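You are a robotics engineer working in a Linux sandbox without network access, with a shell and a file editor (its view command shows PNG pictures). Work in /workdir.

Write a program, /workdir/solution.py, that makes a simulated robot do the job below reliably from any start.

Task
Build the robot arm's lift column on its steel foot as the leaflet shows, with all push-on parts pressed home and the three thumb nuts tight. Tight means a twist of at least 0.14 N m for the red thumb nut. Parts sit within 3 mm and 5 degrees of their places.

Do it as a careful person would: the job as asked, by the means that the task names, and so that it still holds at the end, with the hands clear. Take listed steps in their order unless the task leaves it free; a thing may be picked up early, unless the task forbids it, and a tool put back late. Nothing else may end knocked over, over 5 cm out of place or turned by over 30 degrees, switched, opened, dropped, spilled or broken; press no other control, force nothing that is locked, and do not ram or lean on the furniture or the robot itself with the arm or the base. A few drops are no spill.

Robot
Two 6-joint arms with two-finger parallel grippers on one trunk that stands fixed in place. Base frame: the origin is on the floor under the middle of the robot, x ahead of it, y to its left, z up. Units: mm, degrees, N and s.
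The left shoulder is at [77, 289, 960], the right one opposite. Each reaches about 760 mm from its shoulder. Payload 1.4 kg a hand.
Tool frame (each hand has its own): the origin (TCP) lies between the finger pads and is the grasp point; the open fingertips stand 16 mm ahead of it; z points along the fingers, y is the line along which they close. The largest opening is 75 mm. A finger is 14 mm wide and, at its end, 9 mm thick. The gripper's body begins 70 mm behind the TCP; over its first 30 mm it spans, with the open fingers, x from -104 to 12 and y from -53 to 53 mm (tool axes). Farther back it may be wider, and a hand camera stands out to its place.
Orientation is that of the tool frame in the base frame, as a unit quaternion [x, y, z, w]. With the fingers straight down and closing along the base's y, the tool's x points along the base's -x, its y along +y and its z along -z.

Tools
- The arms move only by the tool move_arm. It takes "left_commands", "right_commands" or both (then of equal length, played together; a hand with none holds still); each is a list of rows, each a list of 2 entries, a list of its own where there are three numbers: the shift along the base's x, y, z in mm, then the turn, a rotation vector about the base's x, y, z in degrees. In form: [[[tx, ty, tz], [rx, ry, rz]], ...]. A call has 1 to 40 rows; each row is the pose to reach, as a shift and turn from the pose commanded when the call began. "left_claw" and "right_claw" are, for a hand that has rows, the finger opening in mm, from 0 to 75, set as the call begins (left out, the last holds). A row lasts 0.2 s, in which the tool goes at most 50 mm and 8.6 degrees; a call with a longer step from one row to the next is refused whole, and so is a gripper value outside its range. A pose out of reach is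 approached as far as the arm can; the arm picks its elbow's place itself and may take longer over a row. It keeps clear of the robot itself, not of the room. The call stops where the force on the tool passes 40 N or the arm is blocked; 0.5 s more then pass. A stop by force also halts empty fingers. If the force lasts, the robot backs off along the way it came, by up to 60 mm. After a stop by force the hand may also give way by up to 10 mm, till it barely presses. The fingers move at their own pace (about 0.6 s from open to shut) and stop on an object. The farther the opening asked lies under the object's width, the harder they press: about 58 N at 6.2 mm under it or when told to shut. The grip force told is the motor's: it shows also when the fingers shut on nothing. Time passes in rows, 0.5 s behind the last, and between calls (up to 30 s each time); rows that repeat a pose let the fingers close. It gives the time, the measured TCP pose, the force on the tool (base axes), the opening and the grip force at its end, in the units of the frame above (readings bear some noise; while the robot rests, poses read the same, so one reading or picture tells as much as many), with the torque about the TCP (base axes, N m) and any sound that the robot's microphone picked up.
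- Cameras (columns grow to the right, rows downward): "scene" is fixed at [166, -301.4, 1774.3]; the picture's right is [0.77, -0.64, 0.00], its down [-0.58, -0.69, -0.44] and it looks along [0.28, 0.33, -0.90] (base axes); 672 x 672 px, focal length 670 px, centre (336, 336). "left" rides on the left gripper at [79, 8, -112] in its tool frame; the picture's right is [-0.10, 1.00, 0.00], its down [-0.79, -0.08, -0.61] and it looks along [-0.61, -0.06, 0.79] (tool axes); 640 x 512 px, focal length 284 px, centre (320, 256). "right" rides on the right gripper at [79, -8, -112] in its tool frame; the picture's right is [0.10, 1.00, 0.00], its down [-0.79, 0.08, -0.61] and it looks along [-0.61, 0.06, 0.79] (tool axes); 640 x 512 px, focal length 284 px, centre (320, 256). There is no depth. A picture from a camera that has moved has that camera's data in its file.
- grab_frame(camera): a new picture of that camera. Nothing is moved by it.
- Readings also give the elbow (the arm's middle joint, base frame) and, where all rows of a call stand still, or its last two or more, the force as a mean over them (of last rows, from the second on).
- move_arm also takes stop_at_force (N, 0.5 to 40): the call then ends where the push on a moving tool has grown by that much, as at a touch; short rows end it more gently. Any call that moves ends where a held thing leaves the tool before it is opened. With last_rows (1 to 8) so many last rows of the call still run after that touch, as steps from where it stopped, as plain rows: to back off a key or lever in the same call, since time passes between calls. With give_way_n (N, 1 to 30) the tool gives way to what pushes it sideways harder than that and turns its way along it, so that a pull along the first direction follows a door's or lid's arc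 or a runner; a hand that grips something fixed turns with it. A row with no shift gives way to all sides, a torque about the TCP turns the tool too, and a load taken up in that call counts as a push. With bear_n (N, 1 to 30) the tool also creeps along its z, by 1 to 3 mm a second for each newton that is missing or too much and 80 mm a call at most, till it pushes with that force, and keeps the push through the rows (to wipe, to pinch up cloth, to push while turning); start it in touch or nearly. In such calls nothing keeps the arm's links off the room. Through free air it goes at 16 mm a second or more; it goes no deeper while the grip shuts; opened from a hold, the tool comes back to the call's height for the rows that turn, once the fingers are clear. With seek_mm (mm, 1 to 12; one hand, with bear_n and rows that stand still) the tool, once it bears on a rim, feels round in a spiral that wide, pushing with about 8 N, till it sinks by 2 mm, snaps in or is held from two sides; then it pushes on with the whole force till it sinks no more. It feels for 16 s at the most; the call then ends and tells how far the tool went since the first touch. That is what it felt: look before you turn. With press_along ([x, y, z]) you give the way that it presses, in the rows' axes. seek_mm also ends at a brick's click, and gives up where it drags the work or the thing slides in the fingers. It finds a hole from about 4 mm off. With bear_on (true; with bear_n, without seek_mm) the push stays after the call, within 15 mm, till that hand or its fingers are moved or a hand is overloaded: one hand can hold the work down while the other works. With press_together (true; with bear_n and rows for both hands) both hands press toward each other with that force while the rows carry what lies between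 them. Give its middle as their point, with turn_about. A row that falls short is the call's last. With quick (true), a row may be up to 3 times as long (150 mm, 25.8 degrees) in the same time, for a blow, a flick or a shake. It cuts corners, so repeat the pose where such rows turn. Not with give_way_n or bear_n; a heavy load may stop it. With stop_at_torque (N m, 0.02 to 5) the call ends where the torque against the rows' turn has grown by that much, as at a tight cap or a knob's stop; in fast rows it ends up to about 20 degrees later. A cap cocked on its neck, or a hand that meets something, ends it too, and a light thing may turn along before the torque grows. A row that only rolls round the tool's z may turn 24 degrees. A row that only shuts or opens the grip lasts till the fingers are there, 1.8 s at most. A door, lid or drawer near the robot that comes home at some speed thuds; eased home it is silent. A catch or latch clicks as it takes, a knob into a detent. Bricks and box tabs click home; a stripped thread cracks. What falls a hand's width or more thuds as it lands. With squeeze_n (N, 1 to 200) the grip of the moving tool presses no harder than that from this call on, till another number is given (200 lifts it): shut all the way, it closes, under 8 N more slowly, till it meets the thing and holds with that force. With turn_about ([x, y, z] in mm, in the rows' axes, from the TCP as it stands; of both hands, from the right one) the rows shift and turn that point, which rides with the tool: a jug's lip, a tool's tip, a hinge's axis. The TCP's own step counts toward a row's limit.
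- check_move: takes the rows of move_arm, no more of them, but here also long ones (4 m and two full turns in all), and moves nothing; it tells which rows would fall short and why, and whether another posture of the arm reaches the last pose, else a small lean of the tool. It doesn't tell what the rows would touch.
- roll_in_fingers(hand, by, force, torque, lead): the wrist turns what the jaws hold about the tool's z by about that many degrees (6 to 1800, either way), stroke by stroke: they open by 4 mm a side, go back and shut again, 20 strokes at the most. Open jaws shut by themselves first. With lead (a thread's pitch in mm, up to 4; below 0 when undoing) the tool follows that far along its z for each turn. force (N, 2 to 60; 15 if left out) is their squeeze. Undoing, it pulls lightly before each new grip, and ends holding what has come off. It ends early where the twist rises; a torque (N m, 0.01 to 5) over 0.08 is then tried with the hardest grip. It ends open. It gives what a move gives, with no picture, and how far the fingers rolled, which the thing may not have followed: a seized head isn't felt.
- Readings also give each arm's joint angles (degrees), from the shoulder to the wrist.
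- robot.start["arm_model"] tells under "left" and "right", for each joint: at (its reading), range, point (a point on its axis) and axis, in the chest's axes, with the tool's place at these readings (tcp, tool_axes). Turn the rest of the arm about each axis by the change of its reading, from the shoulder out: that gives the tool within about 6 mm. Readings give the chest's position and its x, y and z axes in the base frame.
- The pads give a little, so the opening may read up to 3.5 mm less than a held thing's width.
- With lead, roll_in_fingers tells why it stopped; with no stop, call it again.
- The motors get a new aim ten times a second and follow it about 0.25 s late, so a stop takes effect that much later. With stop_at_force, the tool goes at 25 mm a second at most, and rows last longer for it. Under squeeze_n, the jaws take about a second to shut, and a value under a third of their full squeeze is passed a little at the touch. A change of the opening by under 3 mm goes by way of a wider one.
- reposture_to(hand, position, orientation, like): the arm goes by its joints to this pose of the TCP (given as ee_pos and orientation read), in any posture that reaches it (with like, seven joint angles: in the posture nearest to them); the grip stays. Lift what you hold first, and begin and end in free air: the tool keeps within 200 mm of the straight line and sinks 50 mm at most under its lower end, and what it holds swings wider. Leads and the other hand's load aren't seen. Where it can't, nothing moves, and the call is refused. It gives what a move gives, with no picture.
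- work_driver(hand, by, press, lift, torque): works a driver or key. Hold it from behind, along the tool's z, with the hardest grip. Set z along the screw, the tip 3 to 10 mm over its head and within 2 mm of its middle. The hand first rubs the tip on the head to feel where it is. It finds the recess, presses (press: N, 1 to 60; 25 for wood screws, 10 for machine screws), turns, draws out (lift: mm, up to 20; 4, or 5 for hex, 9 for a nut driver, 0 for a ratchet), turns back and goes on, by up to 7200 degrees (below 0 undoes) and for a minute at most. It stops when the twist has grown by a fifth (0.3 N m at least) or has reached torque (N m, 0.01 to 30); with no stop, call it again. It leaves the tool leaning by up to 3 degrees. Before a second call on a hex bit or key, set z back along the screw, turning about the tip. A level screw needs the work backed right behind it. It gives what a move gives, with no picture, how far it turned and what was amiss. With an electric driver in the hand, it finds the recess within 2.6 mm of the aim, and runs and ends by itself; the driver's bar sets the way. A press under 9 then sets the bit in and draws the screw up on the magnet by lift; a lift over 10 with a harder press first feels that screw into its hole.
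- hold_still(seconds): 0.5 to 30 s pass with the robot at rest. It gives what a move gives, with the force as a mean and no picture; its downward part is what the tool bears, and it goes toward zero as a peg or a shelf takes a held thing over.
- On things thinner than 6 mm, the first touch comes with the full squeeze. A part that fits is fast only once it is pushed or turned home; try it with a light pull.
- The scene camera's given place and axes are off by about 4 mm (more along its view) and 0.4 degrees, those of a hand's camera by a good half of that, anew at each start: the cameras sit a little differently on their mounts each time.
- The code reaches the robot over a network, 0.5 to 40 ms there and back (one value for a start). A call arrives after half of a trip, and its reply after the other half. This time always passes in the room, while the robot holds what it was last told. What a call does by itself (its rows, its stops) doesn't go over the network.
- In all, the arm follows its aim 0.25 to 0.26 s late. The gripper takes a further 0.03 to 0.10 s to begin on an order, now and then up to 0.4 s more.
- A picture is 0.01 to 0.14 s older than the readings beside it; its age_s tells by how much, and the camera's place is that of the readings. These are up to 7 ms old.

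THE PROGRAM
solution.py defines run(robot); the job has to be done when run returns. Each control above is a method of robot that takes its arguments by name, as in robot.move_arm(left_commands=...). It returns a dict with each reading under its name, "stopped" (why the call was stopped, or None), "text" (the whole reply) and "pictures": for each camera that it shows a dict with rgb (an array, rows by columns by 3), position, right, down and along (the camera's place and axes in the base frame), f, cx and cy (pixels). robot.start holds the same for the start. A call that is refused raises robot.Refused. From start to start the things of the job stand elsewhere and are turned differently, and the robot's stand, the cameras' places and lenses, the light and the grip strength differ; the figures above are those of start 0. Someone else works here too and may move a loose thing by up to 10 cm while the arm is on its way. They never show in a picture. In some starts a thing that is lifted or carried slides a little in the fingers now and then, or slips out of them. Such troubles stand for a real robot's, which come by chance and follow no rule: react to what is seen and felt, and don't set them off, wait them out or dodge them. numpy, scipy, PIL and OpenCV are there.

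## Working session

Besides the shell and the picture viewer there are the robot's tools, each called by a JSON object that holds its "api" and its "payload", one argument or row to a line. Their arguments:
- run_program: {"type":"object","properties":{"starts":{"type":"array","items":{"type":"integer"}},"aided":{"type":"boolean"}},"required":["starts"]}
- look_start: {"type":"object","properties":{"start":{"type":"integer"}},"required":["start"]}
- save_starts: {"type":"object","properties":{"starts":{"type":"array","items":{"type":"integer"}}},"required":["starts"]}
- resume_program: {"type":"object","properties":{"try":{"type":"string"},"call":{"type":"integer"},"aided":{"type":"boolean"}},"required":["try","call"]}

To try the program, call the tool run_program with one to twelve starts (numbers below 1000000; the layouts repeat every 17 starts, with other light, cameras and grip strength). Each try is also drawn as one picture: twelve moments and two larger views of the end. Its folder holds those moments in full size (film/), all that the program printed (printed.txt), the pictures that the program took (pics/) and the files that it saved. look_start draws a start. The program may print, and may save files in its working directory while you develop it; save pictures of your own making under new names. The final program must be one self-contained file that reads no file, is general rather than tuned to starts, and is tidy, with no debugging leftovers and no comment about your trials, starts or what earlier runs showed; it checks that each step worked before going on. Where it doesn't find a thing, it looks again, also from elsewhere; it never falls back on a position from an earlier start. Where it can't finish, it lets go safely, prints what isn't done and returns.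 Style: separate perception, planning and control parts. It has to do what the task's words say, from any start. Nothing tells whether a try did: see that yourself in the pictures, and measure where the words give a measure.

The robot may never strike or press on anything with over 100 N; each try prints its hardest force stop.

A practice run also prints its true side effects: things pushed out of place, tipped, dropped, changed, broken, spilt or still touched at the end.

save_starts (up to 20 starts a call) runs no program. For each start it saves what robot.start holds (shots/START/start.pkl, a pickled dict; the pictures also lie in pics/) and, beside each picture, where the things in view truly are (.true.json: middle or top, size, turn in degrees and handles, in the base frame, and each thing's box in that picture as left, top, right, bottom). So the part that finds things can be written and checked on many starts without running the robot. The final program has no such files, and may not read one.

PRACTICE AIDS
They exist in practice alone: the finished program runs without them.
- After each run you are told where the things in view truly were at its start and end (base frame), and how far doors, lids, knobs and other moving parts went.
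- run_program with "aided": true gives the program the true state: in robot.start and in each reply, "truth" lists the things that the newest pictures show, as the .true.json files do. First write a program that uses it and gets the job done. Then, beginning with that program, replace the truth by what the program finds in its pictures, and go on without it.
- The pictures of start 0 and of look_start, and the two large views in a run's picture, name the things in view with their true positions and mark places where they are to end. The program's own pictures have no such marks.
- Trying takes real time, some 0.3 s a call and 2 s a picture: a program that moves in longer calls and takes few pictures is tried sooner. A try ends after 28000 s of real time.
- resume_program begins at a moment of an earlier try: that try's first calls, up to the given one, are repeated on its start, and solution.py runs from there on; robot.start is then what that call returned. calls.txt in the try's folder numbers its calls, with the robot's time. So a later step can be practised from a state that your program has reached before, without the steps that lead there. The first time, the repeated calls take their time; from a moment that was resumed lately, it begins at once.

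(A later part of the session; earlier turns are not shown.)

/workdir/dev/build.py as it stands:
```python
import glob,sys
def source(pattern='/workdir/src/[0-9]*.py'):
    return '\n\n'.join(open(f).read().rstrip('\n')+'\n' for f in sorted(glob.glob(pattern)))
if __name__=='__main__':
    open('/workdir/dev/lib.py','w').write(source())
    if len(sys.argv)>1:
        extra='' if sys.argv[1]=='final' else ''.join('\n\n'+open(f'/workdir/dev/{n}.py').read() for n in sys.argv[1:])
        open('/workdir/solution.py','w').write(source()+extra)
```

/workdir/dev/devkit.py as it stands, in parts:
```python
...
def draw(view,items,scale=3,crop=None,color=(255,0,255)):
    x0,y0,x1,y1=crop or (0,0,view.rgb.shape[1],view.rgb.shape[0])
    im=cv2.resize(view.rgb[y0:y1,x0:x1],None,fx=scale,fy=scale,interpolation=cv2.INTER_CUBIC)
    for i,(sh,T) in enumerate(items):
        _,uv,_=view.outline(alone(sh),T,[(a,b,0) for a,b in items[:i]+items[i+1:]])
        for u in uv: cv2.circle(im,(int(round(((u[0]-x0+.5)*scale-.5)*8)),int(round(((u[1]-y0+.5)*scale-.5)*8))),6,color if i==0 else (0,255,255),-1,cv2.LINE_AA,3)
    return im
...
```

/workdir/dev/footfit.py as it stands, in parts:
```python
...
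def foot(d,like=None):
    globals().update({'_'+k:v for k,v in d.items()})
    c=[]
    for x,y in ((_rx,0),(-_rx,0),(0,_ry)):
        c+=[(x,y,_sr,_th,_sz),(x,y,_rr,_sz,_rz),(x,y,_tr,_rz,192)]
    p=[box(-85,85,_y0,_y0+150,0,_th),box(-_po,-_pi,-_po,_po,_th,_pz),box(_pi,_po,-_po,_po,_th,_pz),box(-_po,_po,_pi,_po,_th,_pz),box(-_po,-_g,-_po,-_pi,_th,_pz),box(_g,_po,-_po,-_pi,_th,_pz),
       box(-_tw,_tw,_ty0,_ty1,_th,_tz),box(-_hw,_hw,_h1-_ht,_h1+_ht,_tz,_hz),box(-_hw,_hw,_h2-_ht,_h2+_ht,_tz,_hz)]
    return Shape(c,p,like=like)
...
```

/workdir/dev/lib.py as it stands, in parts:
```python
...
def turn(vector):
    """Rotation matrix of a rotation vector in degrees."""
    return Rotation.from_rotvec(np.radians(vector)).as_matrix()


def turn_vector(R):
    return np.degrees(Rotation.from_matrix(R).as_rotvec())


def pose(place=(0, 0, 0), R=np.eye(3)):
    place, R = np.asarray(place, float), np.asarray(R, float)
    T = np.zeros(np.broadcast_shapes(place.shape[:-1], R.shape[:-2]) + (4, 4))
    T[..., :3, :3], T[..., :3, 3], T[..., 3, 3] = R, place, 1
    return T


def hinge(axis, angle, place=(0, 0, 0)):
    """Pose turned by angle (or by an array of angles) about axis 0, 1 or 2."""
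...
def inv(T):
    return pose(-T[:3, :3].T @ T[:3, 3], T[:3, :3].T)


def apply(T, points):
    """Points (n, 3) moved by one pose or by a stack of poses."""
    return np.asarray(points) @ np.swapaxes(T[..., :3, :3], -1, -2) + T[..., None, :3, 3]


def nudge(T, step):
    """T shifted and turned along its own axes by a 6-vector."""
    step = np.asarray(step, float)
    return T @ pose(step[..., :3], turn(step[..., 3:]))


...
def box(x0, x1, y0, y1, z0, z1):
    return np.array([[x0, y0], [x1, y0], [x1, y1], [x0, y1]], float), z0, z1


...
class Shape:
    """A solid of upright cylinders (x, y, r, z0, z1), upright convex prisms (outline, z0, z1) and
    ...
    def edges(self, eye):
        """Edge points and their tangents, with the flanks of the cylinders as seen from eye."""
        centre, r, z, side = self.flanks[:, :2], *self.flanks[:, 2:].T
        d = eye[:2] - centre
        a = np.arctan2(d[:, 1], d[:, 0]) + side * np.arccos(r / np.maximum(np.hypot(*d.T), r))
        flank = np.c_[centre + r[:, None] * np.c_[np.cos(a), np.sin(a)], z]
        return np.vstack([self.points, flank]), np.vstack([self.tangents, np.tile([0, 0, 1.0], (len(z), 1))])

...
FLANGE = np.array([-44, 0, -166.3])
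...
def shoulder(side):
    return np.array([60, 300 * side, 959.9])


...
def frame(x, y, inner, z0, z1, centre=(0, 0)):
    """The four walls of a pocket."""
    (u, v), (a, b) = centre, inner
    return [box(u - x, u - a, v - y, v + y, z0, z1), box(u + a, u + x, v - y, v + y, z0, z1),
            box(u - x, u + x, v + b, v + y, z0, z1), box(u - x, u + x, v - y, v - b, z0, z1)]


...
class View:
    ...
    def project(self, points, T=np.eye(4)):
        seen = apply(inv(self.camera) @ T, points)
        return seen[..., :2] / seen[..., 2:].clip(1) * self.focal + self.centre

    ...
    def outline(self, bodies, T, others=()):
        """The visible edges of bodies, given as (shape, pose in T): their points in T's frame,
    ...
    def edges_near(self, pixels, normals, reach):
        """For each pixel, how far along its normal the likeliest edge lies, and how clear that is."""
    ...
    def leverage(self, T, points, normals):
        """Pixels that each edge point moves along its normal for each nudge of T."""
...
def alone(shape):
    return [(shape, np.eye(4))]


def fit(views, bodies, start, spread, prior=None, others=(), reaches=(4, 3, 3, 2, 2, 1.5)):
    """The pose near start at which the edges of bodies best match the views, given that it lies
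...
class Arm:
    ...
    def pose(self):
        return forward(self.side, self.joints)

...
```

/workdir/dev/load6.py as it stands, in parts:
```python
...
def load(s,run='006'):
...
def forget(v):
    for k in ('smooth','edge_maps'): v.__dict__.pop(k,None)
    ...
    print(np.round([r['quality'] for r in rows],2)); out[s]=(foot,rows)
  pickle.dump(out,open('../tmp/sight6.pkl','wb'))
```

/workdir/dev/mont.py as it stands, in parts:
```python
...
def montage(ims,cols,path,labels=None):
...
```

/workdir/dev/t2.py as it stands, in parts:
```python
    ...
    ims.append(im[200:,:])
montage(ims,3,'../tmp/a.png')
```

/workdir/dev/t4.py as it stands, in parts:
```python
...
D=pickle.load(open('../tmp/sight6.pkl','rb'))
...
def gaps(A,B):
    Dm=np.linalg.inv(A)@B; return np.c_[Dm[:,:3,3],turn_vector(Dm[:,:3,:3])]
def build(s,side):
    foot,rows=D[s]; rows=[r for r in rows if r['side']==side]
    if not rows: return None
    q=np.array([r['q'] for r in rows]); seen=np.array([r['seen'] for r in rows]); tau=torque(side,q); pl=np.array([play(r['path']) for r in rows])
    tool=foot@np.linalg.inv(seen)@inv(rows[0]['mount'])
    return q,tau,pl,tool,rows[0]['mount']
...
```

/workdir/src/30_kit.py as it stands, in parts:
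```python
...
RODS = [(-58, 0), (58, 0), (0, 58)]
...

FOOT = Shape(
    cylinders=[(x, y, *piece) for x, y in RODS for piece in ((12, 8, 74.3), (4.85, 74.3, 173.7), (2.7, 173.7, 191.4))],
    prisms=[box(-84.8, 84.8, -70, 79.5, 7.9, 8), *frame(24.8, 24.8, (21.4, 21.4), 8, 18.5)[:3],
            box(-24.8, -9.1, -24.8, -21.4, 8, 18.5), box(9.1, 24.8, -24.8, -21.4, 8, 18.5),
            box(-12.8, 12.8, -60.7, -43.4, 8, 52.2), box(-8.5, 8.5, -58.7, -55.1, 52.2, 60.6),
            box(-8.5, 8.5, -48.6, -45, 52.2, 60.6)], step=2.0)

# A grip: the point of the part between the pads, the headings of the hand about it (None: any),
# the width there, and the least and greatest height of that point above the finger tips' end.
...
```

```bash
cd /workdir/dev; cat > t5.py <<'E'
from t4 import *
def model(side,q,tau,pl,P):
    g=lambda k,n: P.get(k,np.zeros(n))
    qq=q+g('off',6)+(tau-tau.mean(0))*g('sag',6)+pl*g('play',6)+np.sin(np.radians(q))*g('sin',6)+np.cos(np.radians(q))*g('cos',6)+(q-q.mean(0))*g('gain',6)/100
    qq=qq.T; L=g('len',5); A=g('tw',5)
    f=pose(shoulder(side)+g('bt',3),turn([*g('br',2),0]))@hinge(2,qq[0])@hinge(0,A[0])@hinge(1,qq[1],(20+L[0],0,0))@hinge(0,A[1])@hinge(2,A[2])@hinge(1,qq[2]-90,(0,0,264+L[1]))
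    w=f@hinge(0,A[3])@hinge(2,A[4])@hinge(1,qq[3]-90,(245+L[2],L[3],60))
    return nudge(np.eye(4),np.zeros(6))@w@hinge(0,qq[4],(0,0,-74-L[4]))@hinge(2,qq[5])@hinge(1,180,FLANGE)
SIZE=dict(off=(6,3),sag=(6,1),play=(6,.3),sin=(6,3),cos=(6,3),gain=(6,3),len=(5,5),tw=(5,1),bt=(3,10),br=(2,1),mnt=(6,[.5,.5,1,.15,.15,.15]),foot=(3,.3))
def solve(s,side,keys):
    q,tau,pl,tool,mount=build(s,side); foot=D[s][0]
    n=[SIZE[k][0] for k in keys]; sp=np.concatenate([np.broadcast_to(SIZE[k][1],SIZE[k][0]) for k in keys])
    def un(x): return dict(zip(keys,np.split(x,np.cumsum(n)[:-1])))
    def r(x):
        P=un(x); f=P['foot']; F=foot@hinge(2,f[2],(*f[:2],0))@inv(foot)
        return gaps(model(side,q,tau,pl,P)@nudge(mount,P['mnt'])@inv(mount),F@tool)
    o=least_squares(lambda x:np.r_[(r(x)*[2,2,2,8,8,8]).ravel(),x/sp],np.zeros(sum(n)),loss='soft_l1',f_scale=2)
    R=r(o.x); return un(o.x),1.48*np.median(abs(R),0),o.cost
if __name__=='__main__':
  arms=[(s,side) for s in D for side in (1,-1) if build(s,side)]
  for keys in ([],['play'],['play','bt'],['play','br'],['play','len'],['play','sag'],['play','gain'],['play','tw'],['play','bt','br'],['play','bt','len'],['play','bt','sag'],['play','bt','gain'],['play','bt','br','len','sag','gain','tw']):
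    R=[solve(s,side,['off','mnt','foot']+keys) for s,side in arms]
    print(keys,np.mean([r[1] for r in R],0),np.array([int(r[2]) for r in R]))
    if keys in (['play','bt'],): 
        for r in R: print('     ',*[r[0][k] for k in keys])
E
time python t5.py
```

```text
[] [1.08 0.71 0.82 0.15 0.17 0.16] [327 295 309 176 289 216 278 246 190 191]
['play'] [0.88 0.65 0.72 0.15 0.18 0.14] [295 280 272 144 264 199 234 226 173 168]
['play', 'bt'] [0.81 0.58 0.73 0.14 0.18 0.14] [275 181 268 144 164 193 179 179 171 167]
      [ 0.13  0.02 -0.01  0.07  0.09  0.09] [-4.02 -2.63 -3.69]
      [0.06 0.02 0.05 0.04 0.05 0.01] [-12.91  -4.69   1.15]
      [0.09 0.03 0.06 0.06 0.06 0.12] [ 0.66 -1.36 -0.63]
      [ 0.08 -0.03  0.03  0.07  0.09  0.06] [-0.84  1.48 -0.39]
      [ 0.11 -0.04  0.01  0.03  0.08  0.05] [13.78 -3.43 -2.27]
      [0.08 0.02 0.02 0.03 0.09 0.04] [-3.44 -1.79 -0.06]
      [0.09 0.05 0.08 0.09 0.06 0.1 ] [ 6.73  4.16 -2.31]
      [0.08 0.06 0.01 0.01 0.08 0.02] [ 8.17 -0.59 -3.38]
      [0.07 0.04 0.04 0.04 0.01 0.06] [ 0.4   0.4  -1.71]
      [0.08 0.06 0.02 0.03 0.07 0.02] [-1.62 -3.05  0.11]
['play', 'br'] [0.83 0.53 0.65 0.12 0.16 0.11] [269 275 223 122 229 196 166 192  97 139]
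['play', 'len'] [0.71 0.61 0.7  0.14 0.17 0.14] [262 212 259 129 254 181 196 205 145 156]
['play', 'sag'] [0.77 0.57 0.67 0.13 0.16 0.14] [258 258 254 131 234 180 210 203 143 146]
['play', 'gain'] [0.85 0.66 0.73 0.14 0.17 0.13] [262 243 258 132 244 171 216 212 152 150]
['play', 'tw'] [0.94 0.58 0.71 0.13 0.17 0.11] [280 269 260 133 254 198 222 195 155 162]
['play', 'bt', 'br'] [0.76 0.5  0.67 0.12 0.16 0.11] [254 175 221 121 129 191 113 142  93 138]
['play', 'bt', 'len'] [0.66 0.46 0.66 0.14 0.17 0.14] [248 170 253 124 151 178 162 154 125 147]
['play', 'bt', 'sag'] [0.68 0.54 0.69 0.13 0.16 0.14] [246 170 253 129 143 178 159 153 141 144]
['play', 'bt', 'gain'] [0.69 0.55 0.72 0.13 0.17 0.13] [249 166 248 129 146 168 154 155 141 142]
['play', 'bt', 'br', 'len', 'sag', 'gain', 'tw'] [0.55 0.44 0.58 0.11 0.12 0.1 ] [207 138 196  86  85 137  78  96  61 102]
real	1m20.782s
user	1m27.775s
sys	0m0.120s
```

```bash
cd /workdir/dev; cat > dims.py <<'E'
from load6 import *
def fitdims(build,dims,free,obs,sched=(2,2,1.5,1.5),spread=(30,30,30,10,10,10),dprior=0.3):
    """obs: [view,T,others]"""
    dims=dict(dims); S=np.diag(1/np.array(spread,float)**2)
    for reach in sched:
        sh=build(dims); alts=[]
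        for k in free:
            for e in (0.003,-0.003):
                a=build({**dims,k:dims[k]+e})
                if len(a.points)==len(sh.points) and len(a.flanks)==len(sh.flanks): break
            else: a,e=sh,1
            alts.append((a,e))
        H=np.eye(len(free))*dprior; g=np.zeros(len(free)); keep=[]
        for o in obs:
            v,T,others=o; P,uv,n=v.outline(alone(sh),T,others); d,w=v.edges_near(uv,n,reach); J=v.leverage(T,P,n)
            eye=apply(inv(T),[v.camera[:3,3]])[0]; A0=sh.edges(eye)[0]
            from scipy.spatial import cKDTree
            idx=cKDTree(A0).query(P)[1]
            K=np.array([((a.edges(eye)[0][idx]-P)*J[:,:3]).sum(1)/e for a,e in alts]).reshape(len(alts),len(P)).T
            W=w/(1+(d/(0.4*reach))**2)
            A=np.linalg.inv(J.T@(W[:,None]*J)+S); B=J.T@(W[:,None]*K); b=J.T@(W*d)
            H+=K.T@(W[:,None]*K)-B.T@A@B; g+=K.T@(W*d)-B.T@A@b; keep.append((A,B,b,(w*(abs(d)<.8)).mean()))
        x=np.linalg.solve(H,g)
        for k,dx in zip(free,x): dims[k]+=dx
        for o,(A,B,b,_) in zip(obs,keep): o[1]=nudge(o[1],A@(b-B@x))
    print({k:round(float(v),2) for k,v in dims.items()},'q',np.round(np.mean([k[3] for k in keep]),3))
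    return dims
def O(d): return type('o',(),d)
def foot(d):
    g=O(d)
    return Shape([(x,y,*p) for x,y in ((-58,0),(58,0),(0,g.ry)) for p in ((g.sr,g.th,g.sz),(g.rr,g.sz,g.rz),(g.tr,g.rz,g.top))],
        [box(-g.w,g.w,g.y0,g.y1,g.pt-0.1,g.pt),*frame(g.po,g.po,(g.pi,g.pi),g.th,g.pz)[:3],box(-g.po,-g.g,-g.po,-g.pi,g.th,g.pz),box(g.g,g.po,-g.po,-g.pi,g.th,g.pz),
         box(-g.tw,g.tw,g.ty0,g.ty1,g.th,g.tz),box(-g.hw,g.hw,g.h1-g.ht,g.h1+g.ht,g.tz,g.hz),box(-g.hw,g.hw,g.h2-g.ht,g.h2+g.ht,g.tz,g.hz)],step=2.0)
if __name__=='__main__':
    FD={'ry':58,'pt':8,'w':84.8,'y1':79.3,'top':191.2,'y0':-70,'th':8.0,'sr':12,'sz':74.3,'rr':4.85,'rz':173.5,'tr':2.65,'pi':21.4,'po':24.8,'pz':18.5,'g':9.1,'tw':12.8,'ty0':-60.7,'ty1':-43.4,'tz':52.2,'hw':8.5,'h1':-56.9,'h2':-46.8,'ht':1.8,'hz':60.6}
    D=pickle.load(open('../tmp/sight6.pkl','rb'))
    for s in (5,11,3,0):
        arms,ft,V=load(s); obs=[]
        for v,r in zip(V,D[s][1]):
            if np.linalg.norm(r['seen'][:3,3])<390 and r['quality']>0.55: obs.append([v,v.camera@r['seen'],()])
        obs=obs[::len(obs)//20+1]; print(s,len(obs))
        d=fitdims(foot,FD,[k for k in FD if k not in('sz',)],obs,sched=(2,2,2,1.5,1.5,1.5))
        if s==3:
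            from mont import montage
            ims=[]
            for v,T,_ in sorted(obs,key=lambda o:np.linalg.norm(o[0].camera[:3,3]-o[1][:3,3]))[:2]:
                u=v.project([[0,0,70]],T)[0].astype(int); x0,y0=max(u[0]-120,0),max(u[1]-130,0)
                ims.append(draw(v,[(foot(d),T)],4,(x0,y0,x0+240,y0+240))[::-1,::-1])
            montage(ims,2,'../tmp/a.png')
E
time python dims.py
```

```text
5 19
{'ry': 57.98, 'pt': 6.45, 'w': 84.95, 'y1': 79.84, 'top': 191.5, 'y0': -70.09, 'th': 7.46, 'sr': 11.94, 'sz': 74.3, 'rr': 4.69, 'rz': 173.7, 'tr': 2.56, 'pi': 21.39, 'po': 24.9, 'pz': 18.56, 'g': 9.21, 'tw': 13.16, 'ty0': -60.56, 'ty1': -43.54, 'tz': 52.7, 'hw': 8.19, 'h1': -57.36, 'h2': -46.93, 'ht': 1.76, 'hz': 60.62} q 0.711
11 17
{'ry': 57.98, 'pt': 6.58, 'w': 84.72, 'y1': 79.8, 'top': 191.18, 'y0': -69.73, 'th': 7.54, 'sr': 11.98, 'sz': 74.3, 'rr': 4.79, 'rz': 173.34, 'tr': 2.63, 'pi': 21.37, 'po': 24.72, 'pz': 18.46, 'g': 9.18, 'tw': 12.79, 'ty0': -60.84, 'ty1': -43.33, 'tz': 52.12, 'hw': 8.6, 'h1': -56.92, 'h2': -46.87, 'ht': 1.64, 'hz': 61.15} q 0.805
3 15
{'ry': 58.1, 'pt': 6.48, 'w': 84.97, 'y1': 79.83, 'top': 191.31, 'y0': -69.87, 'th': 7.43, 'sr': 11.98, 'sz': 74.3, 'rr': 4.83, 'rz': 173.83, 'tr': 2.69, 'pi': 21.32, 'po': 24.78, 'pz': 18.27, 'g': 9.37, 'tw': 13.1, 'ty0': -60.74, 'ty1': -43.67, 'tz': 52.27, 'hw': 7.91, 'h1': -57.16, 'h2': -46.89, 'ht': 1.93, 'hz': 60.3} q 0.814
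0 12
{'ry': 58.05, 'pt': 6.55, 'w': 85.0, 'y1': 80.13, 'top': 191.56, 'y0': -70.24, 'th': 7.84, 'sr': 12.16, 'sz': 74.3, 'rr': 4.42, 'rz': 173.12, 'tr': 2.39, 'pi': 21.06, 'po': 25.0, 'pz': 18.47, 'g': 9.0, 'tw': 12.79, 'ty0': -60.73, 'ty1': -43.4, 'tz': 51.93, 'hw': 8.18, 'h1': -56.98, 'h2': -46.65, 'ht': 1.4, 'hz': 60.41} q 0.66
real	0m33.758s
user	0m31.185s
sys	0m0.674s
```

View /workdir/tmp/a.png

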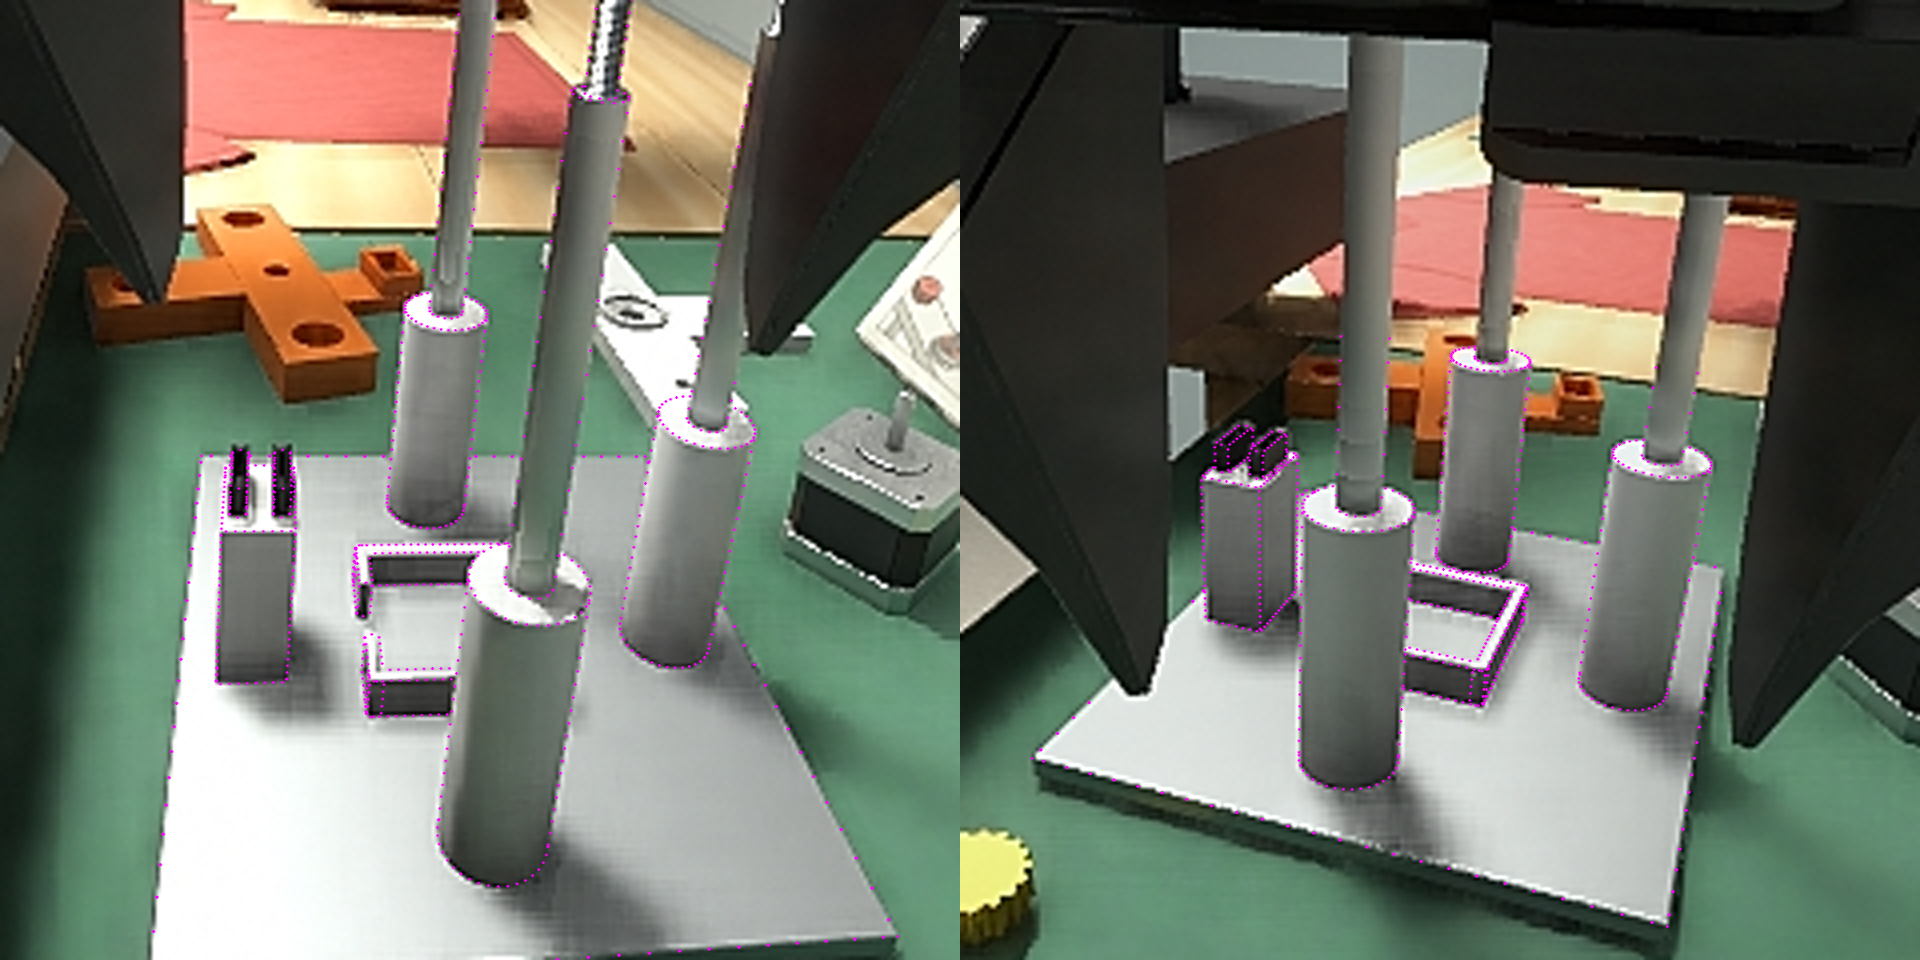

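```bash
cd /workdir/src; python - <<'E'
s=open('30_kit.py').read()
a=s.index('FOOT = Shape('); b=s.index('# A grip:')
s=s[:a]+'''FOOT = Shape(
    cylinders=[(x, y, *piece) for x, y in RODS for piece in ((12, 8, 75), (4.8, 75, 174), (2.65, 174, 192))],
    prisms=[box(-84.9, 84.9, -70, 79.9, 7.1, 7.2), *frame(24.8, 24.8, (21.35, 21.35), 8, 19.1)[:3],
            box(-24.8, -9.2, -24.8, -21.35, 8, 19.1), box(9.2, 24.8, -24.8, -21.35, 8, 19.1),
            box(-13, 13, -60.6, -43.4, 8, 53), box(-8.2, 8.2, -58.8, -55.3, 53, 61.3),
            box(-8.2, 8.2, -48.7, -45.2, 53, 61.3)], step=2.0)

'''+s[b:]
open('30_kit.py','w').write(s)
E
cd ../dev; python build.py; cat > t6.py <<'E'
from load6 import *
D=pickle.load(open('../tmp/sight6.pkl','rb'))
for s in D:
    arms,ft,V=load(s)
    for v,r in zip(V,D[s][1]):
        f=fit([v],alone(FOOT),v.camera@r['seen']@pose([0,0,-0.6]),[5,5,5,2,2,2],reaches=(3,2,2,1.5,1.5)); forget(v); r.update(seen=inv(v.camera)@f.pose,info=f.information,quality=f.quality)
pickle.dump(D,open('../tmp/sight6.pkl','wb'))
E
python t6.py; cat > t7.py <<'E'
from t5 import *
def cv(s,side,keys,size):
    q,tau,pl,tool,mount=build(s,side); rng=np.random.default_rng(0); out=[]
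    n=[size[k][0] for k in keys]; sp=np.concatenate([np.broadcast_to(size[k][1],size[k][0]) for k in keys]); foot=D[s][0]
    def un(x): return dict(zip(keys,np.split(x,np.cumsum(n)[:-1])),play=np.array([.1,.02,.03,.04,.07,.05]))
    def r(x,world=False):
        P=un(x); f=P['foot']; F=foot@hinge(2,f[2],(*f[:2],0))@inv(foot); A=model(side,q,tau,pl,P)@nudge(mount,P['mnt'])@inv(mount); B=F@tool
        return np.c_[B[:,:3,3]-A[:,:3,3],turn_vector(B[:,:3,:3]@A[:,:3,:3].transpose(0,2,1))]
    for k in range(3):
        tr=np.argsort(-np.linalg.norm(tool[:,:2,3]-shoulder(side)[:2],axis=1))[10:]; tr=rng.choice(tr,8,replace=False)
        o=least_squares(lambda x:np.r_[(r(x)[tr]*[1.5,1.5,1.5,7,7,7]).ravel(),x/sp],np.zeros(sum(n)),loss='soft_l1',f_scale=2)
        out.append(np.delete(r(o.x),tr,0))
    return np.vstack(out)
arms=[(s,side) for s in D for side in (1,-1) if build(s,side)]
for keys,sz in (([],{}),([],dict(foot=(3,[8,8,1]))),(['br'],dict(foot=(3,[8,8,1]),br=(2,.4))),(['br','bt'],dict(br=(2,.4),bt=(3,[7,7,2]))),(['br','bt','sag'],dict(br=(2,.4),bt=(3,[7,7,2]),sag=(6,[.1,.05,.1,.3,.3,.1]))),(['br','bt','len'],dict(br=(2,.4),bt=(3,[7,7,2]),len=(5,2)))):
    R=np.vstack([cv(s,side,['off','mnt','foot']+keys,{**SIZE,**sz}) for s,side in arms]); print(keys,sz,np.sqrt((R**2).mean(0)),np.percentile(abs(R),97,axis=0))
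for s,side in arms:
    P,r,c=solve(s,side,['off','mnt','foot','play','br','bt','sag']); print(s,side,P['br'],P['bt'],P['sag'],P['off'],r)
E
python t7.py
```

```text
[] {} [1.57 1.18 2.04 0.19 0.18 0.16] [4.16 2.94 5.65 0.44 0.41 0.37]
[] {'foot': (3, [8, 8, 1])} [0.94 0.85 1.17 0.19 0.18 0.16] [2.35 2.   2.63 0.43 0.41 0.37]
['br'] {'foot': (3, [8, 8, 1]), 'br': (2, 0.4)} [0.86 0.79 0.84 0.15 0.17 0.14] [1.98 1.84 1.94 0.35 0.38 0.31]
['br', 'bt'] {'br': (2, 0.4), 'bt': (3, [7, 7, 2])} [0.91 0.74 0.8  0.15 0.17 0.14] [2.09 1.62 1.84 0.35 0.38 0.31]
['br', 'bt', 'sag'] {'br': (2, 0.4), 'bt': (3, [7, 7, 2]), 'sag': (6, [0.1, 0.05, 0.1, 0.3, 0.3, 0.1])} [0.82 0.71 0.74 0.14 0.17 0.14] [1.83 1.59 1.66 0.3  0.34 0.31]
['br', 'bt', 'len'] {'br': (2, 0.4), 'bt': (3, [7, 7, 2]), 'len': (5, 2)} [0.91 0.73 0.7  0.15 0.17 0.14] [2.08 1.74 1.61 0.36 0.38 0.32]
0 1 [ 0.17 -0.35] [-4.25 -1.5   1.18] [-0.    0.05  0.11  0.61  0.85  0.02] [ 0.45  0.16  0.   -0.3  -0.05  1.6 ] [0.61 0.5  0.62 0.14 0.23 0.09]
0 -1 [-0.54  0.56] [-12.61  -4.54   4.65] [ 0.    0.01 -0.01  0.36  0.58  0.  ] [ 0.77 -0.41 -0.15 -3.34 -1.14 -2.33] [0.73 0.66 0.34 0.13 0.15 0.1 ]
5 1 [ 0.16 -0.53] [ 0.83 -2.19 -0.81] [0.   0.04 0.06 0.56 0.75 0.  ] [0.25 0.11 0.15 1.02 0.64 0.78] [0.43 0.44 0.48 0.09 0.12 0.08]
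5 -1 [-0.38 -0.15] [-0.56  0.5   3.22] [-0.    0.02  0.03  0.54  0.94 -0.  ] [ 0.99 -0.11  0.49 -1.12 -1.72  1.59] [0.54 0.52 0.45 0.04 0.12 0.08]
9 1 [-0.05 -0.79] [13.3  -2.65 -0.59] [ 0.    0.02 -0.08  0.93  0.89  0.  ] [-0.58  0.23  0.94  2.48  1.76 -0.74] [0.36 0.38 0.4  0.1  0.14 0.07]
11 1 [ 0.06 -0.12] [-1.92 -1.97  2.75] [ 0.    0.03 -0.07  0.51  1.16  0.03] [-1.32  0.06 -0.16 -0.38  4.1   1.43] [0.32 0.27 0.38 0.11 0.14 0.16]
11 -1 [-0.27 -0.67] [ 7.76  3.69 -0.2 ] [ 0.    0.04 -0.01  0.56  0.93 -0.01] [-0.06  0.06  0.69  1.62 -1.77 -0.95] [0.51 0.5  0.29 0.09 0.07 0.1 ]
3 1 [ 0.2  -0.89] [ 9.94  0.41 -1.33] [ 0.    0.04 -0.01  0.92  0.58  0.  ] [ 0.34  0.51  0.1   2.6  -0.45  1.41] [0.57 0.3  0.44 0.07 0.06 0.11]
3 -1 [-0.34 -1.44] [1.07 0.34 0.97] [0.   0.02 0.03 0.69 0.83 0.01] [ 0.24  1.06  0.4   0.09 -1.18  1.12] [0.28 0.37 0.22 0.05 0.08 0.06]
2 1 [ 0.22 -0.24] [ 0.18 -2.15  2.1 ] [-0.    0.04  0.09  0.44  0.64  0.02] [ 0.03  0.04  0.29  0.    0.08 -2.25] [0.47 0.54 0.43 0.08 0.14 0.14]
```

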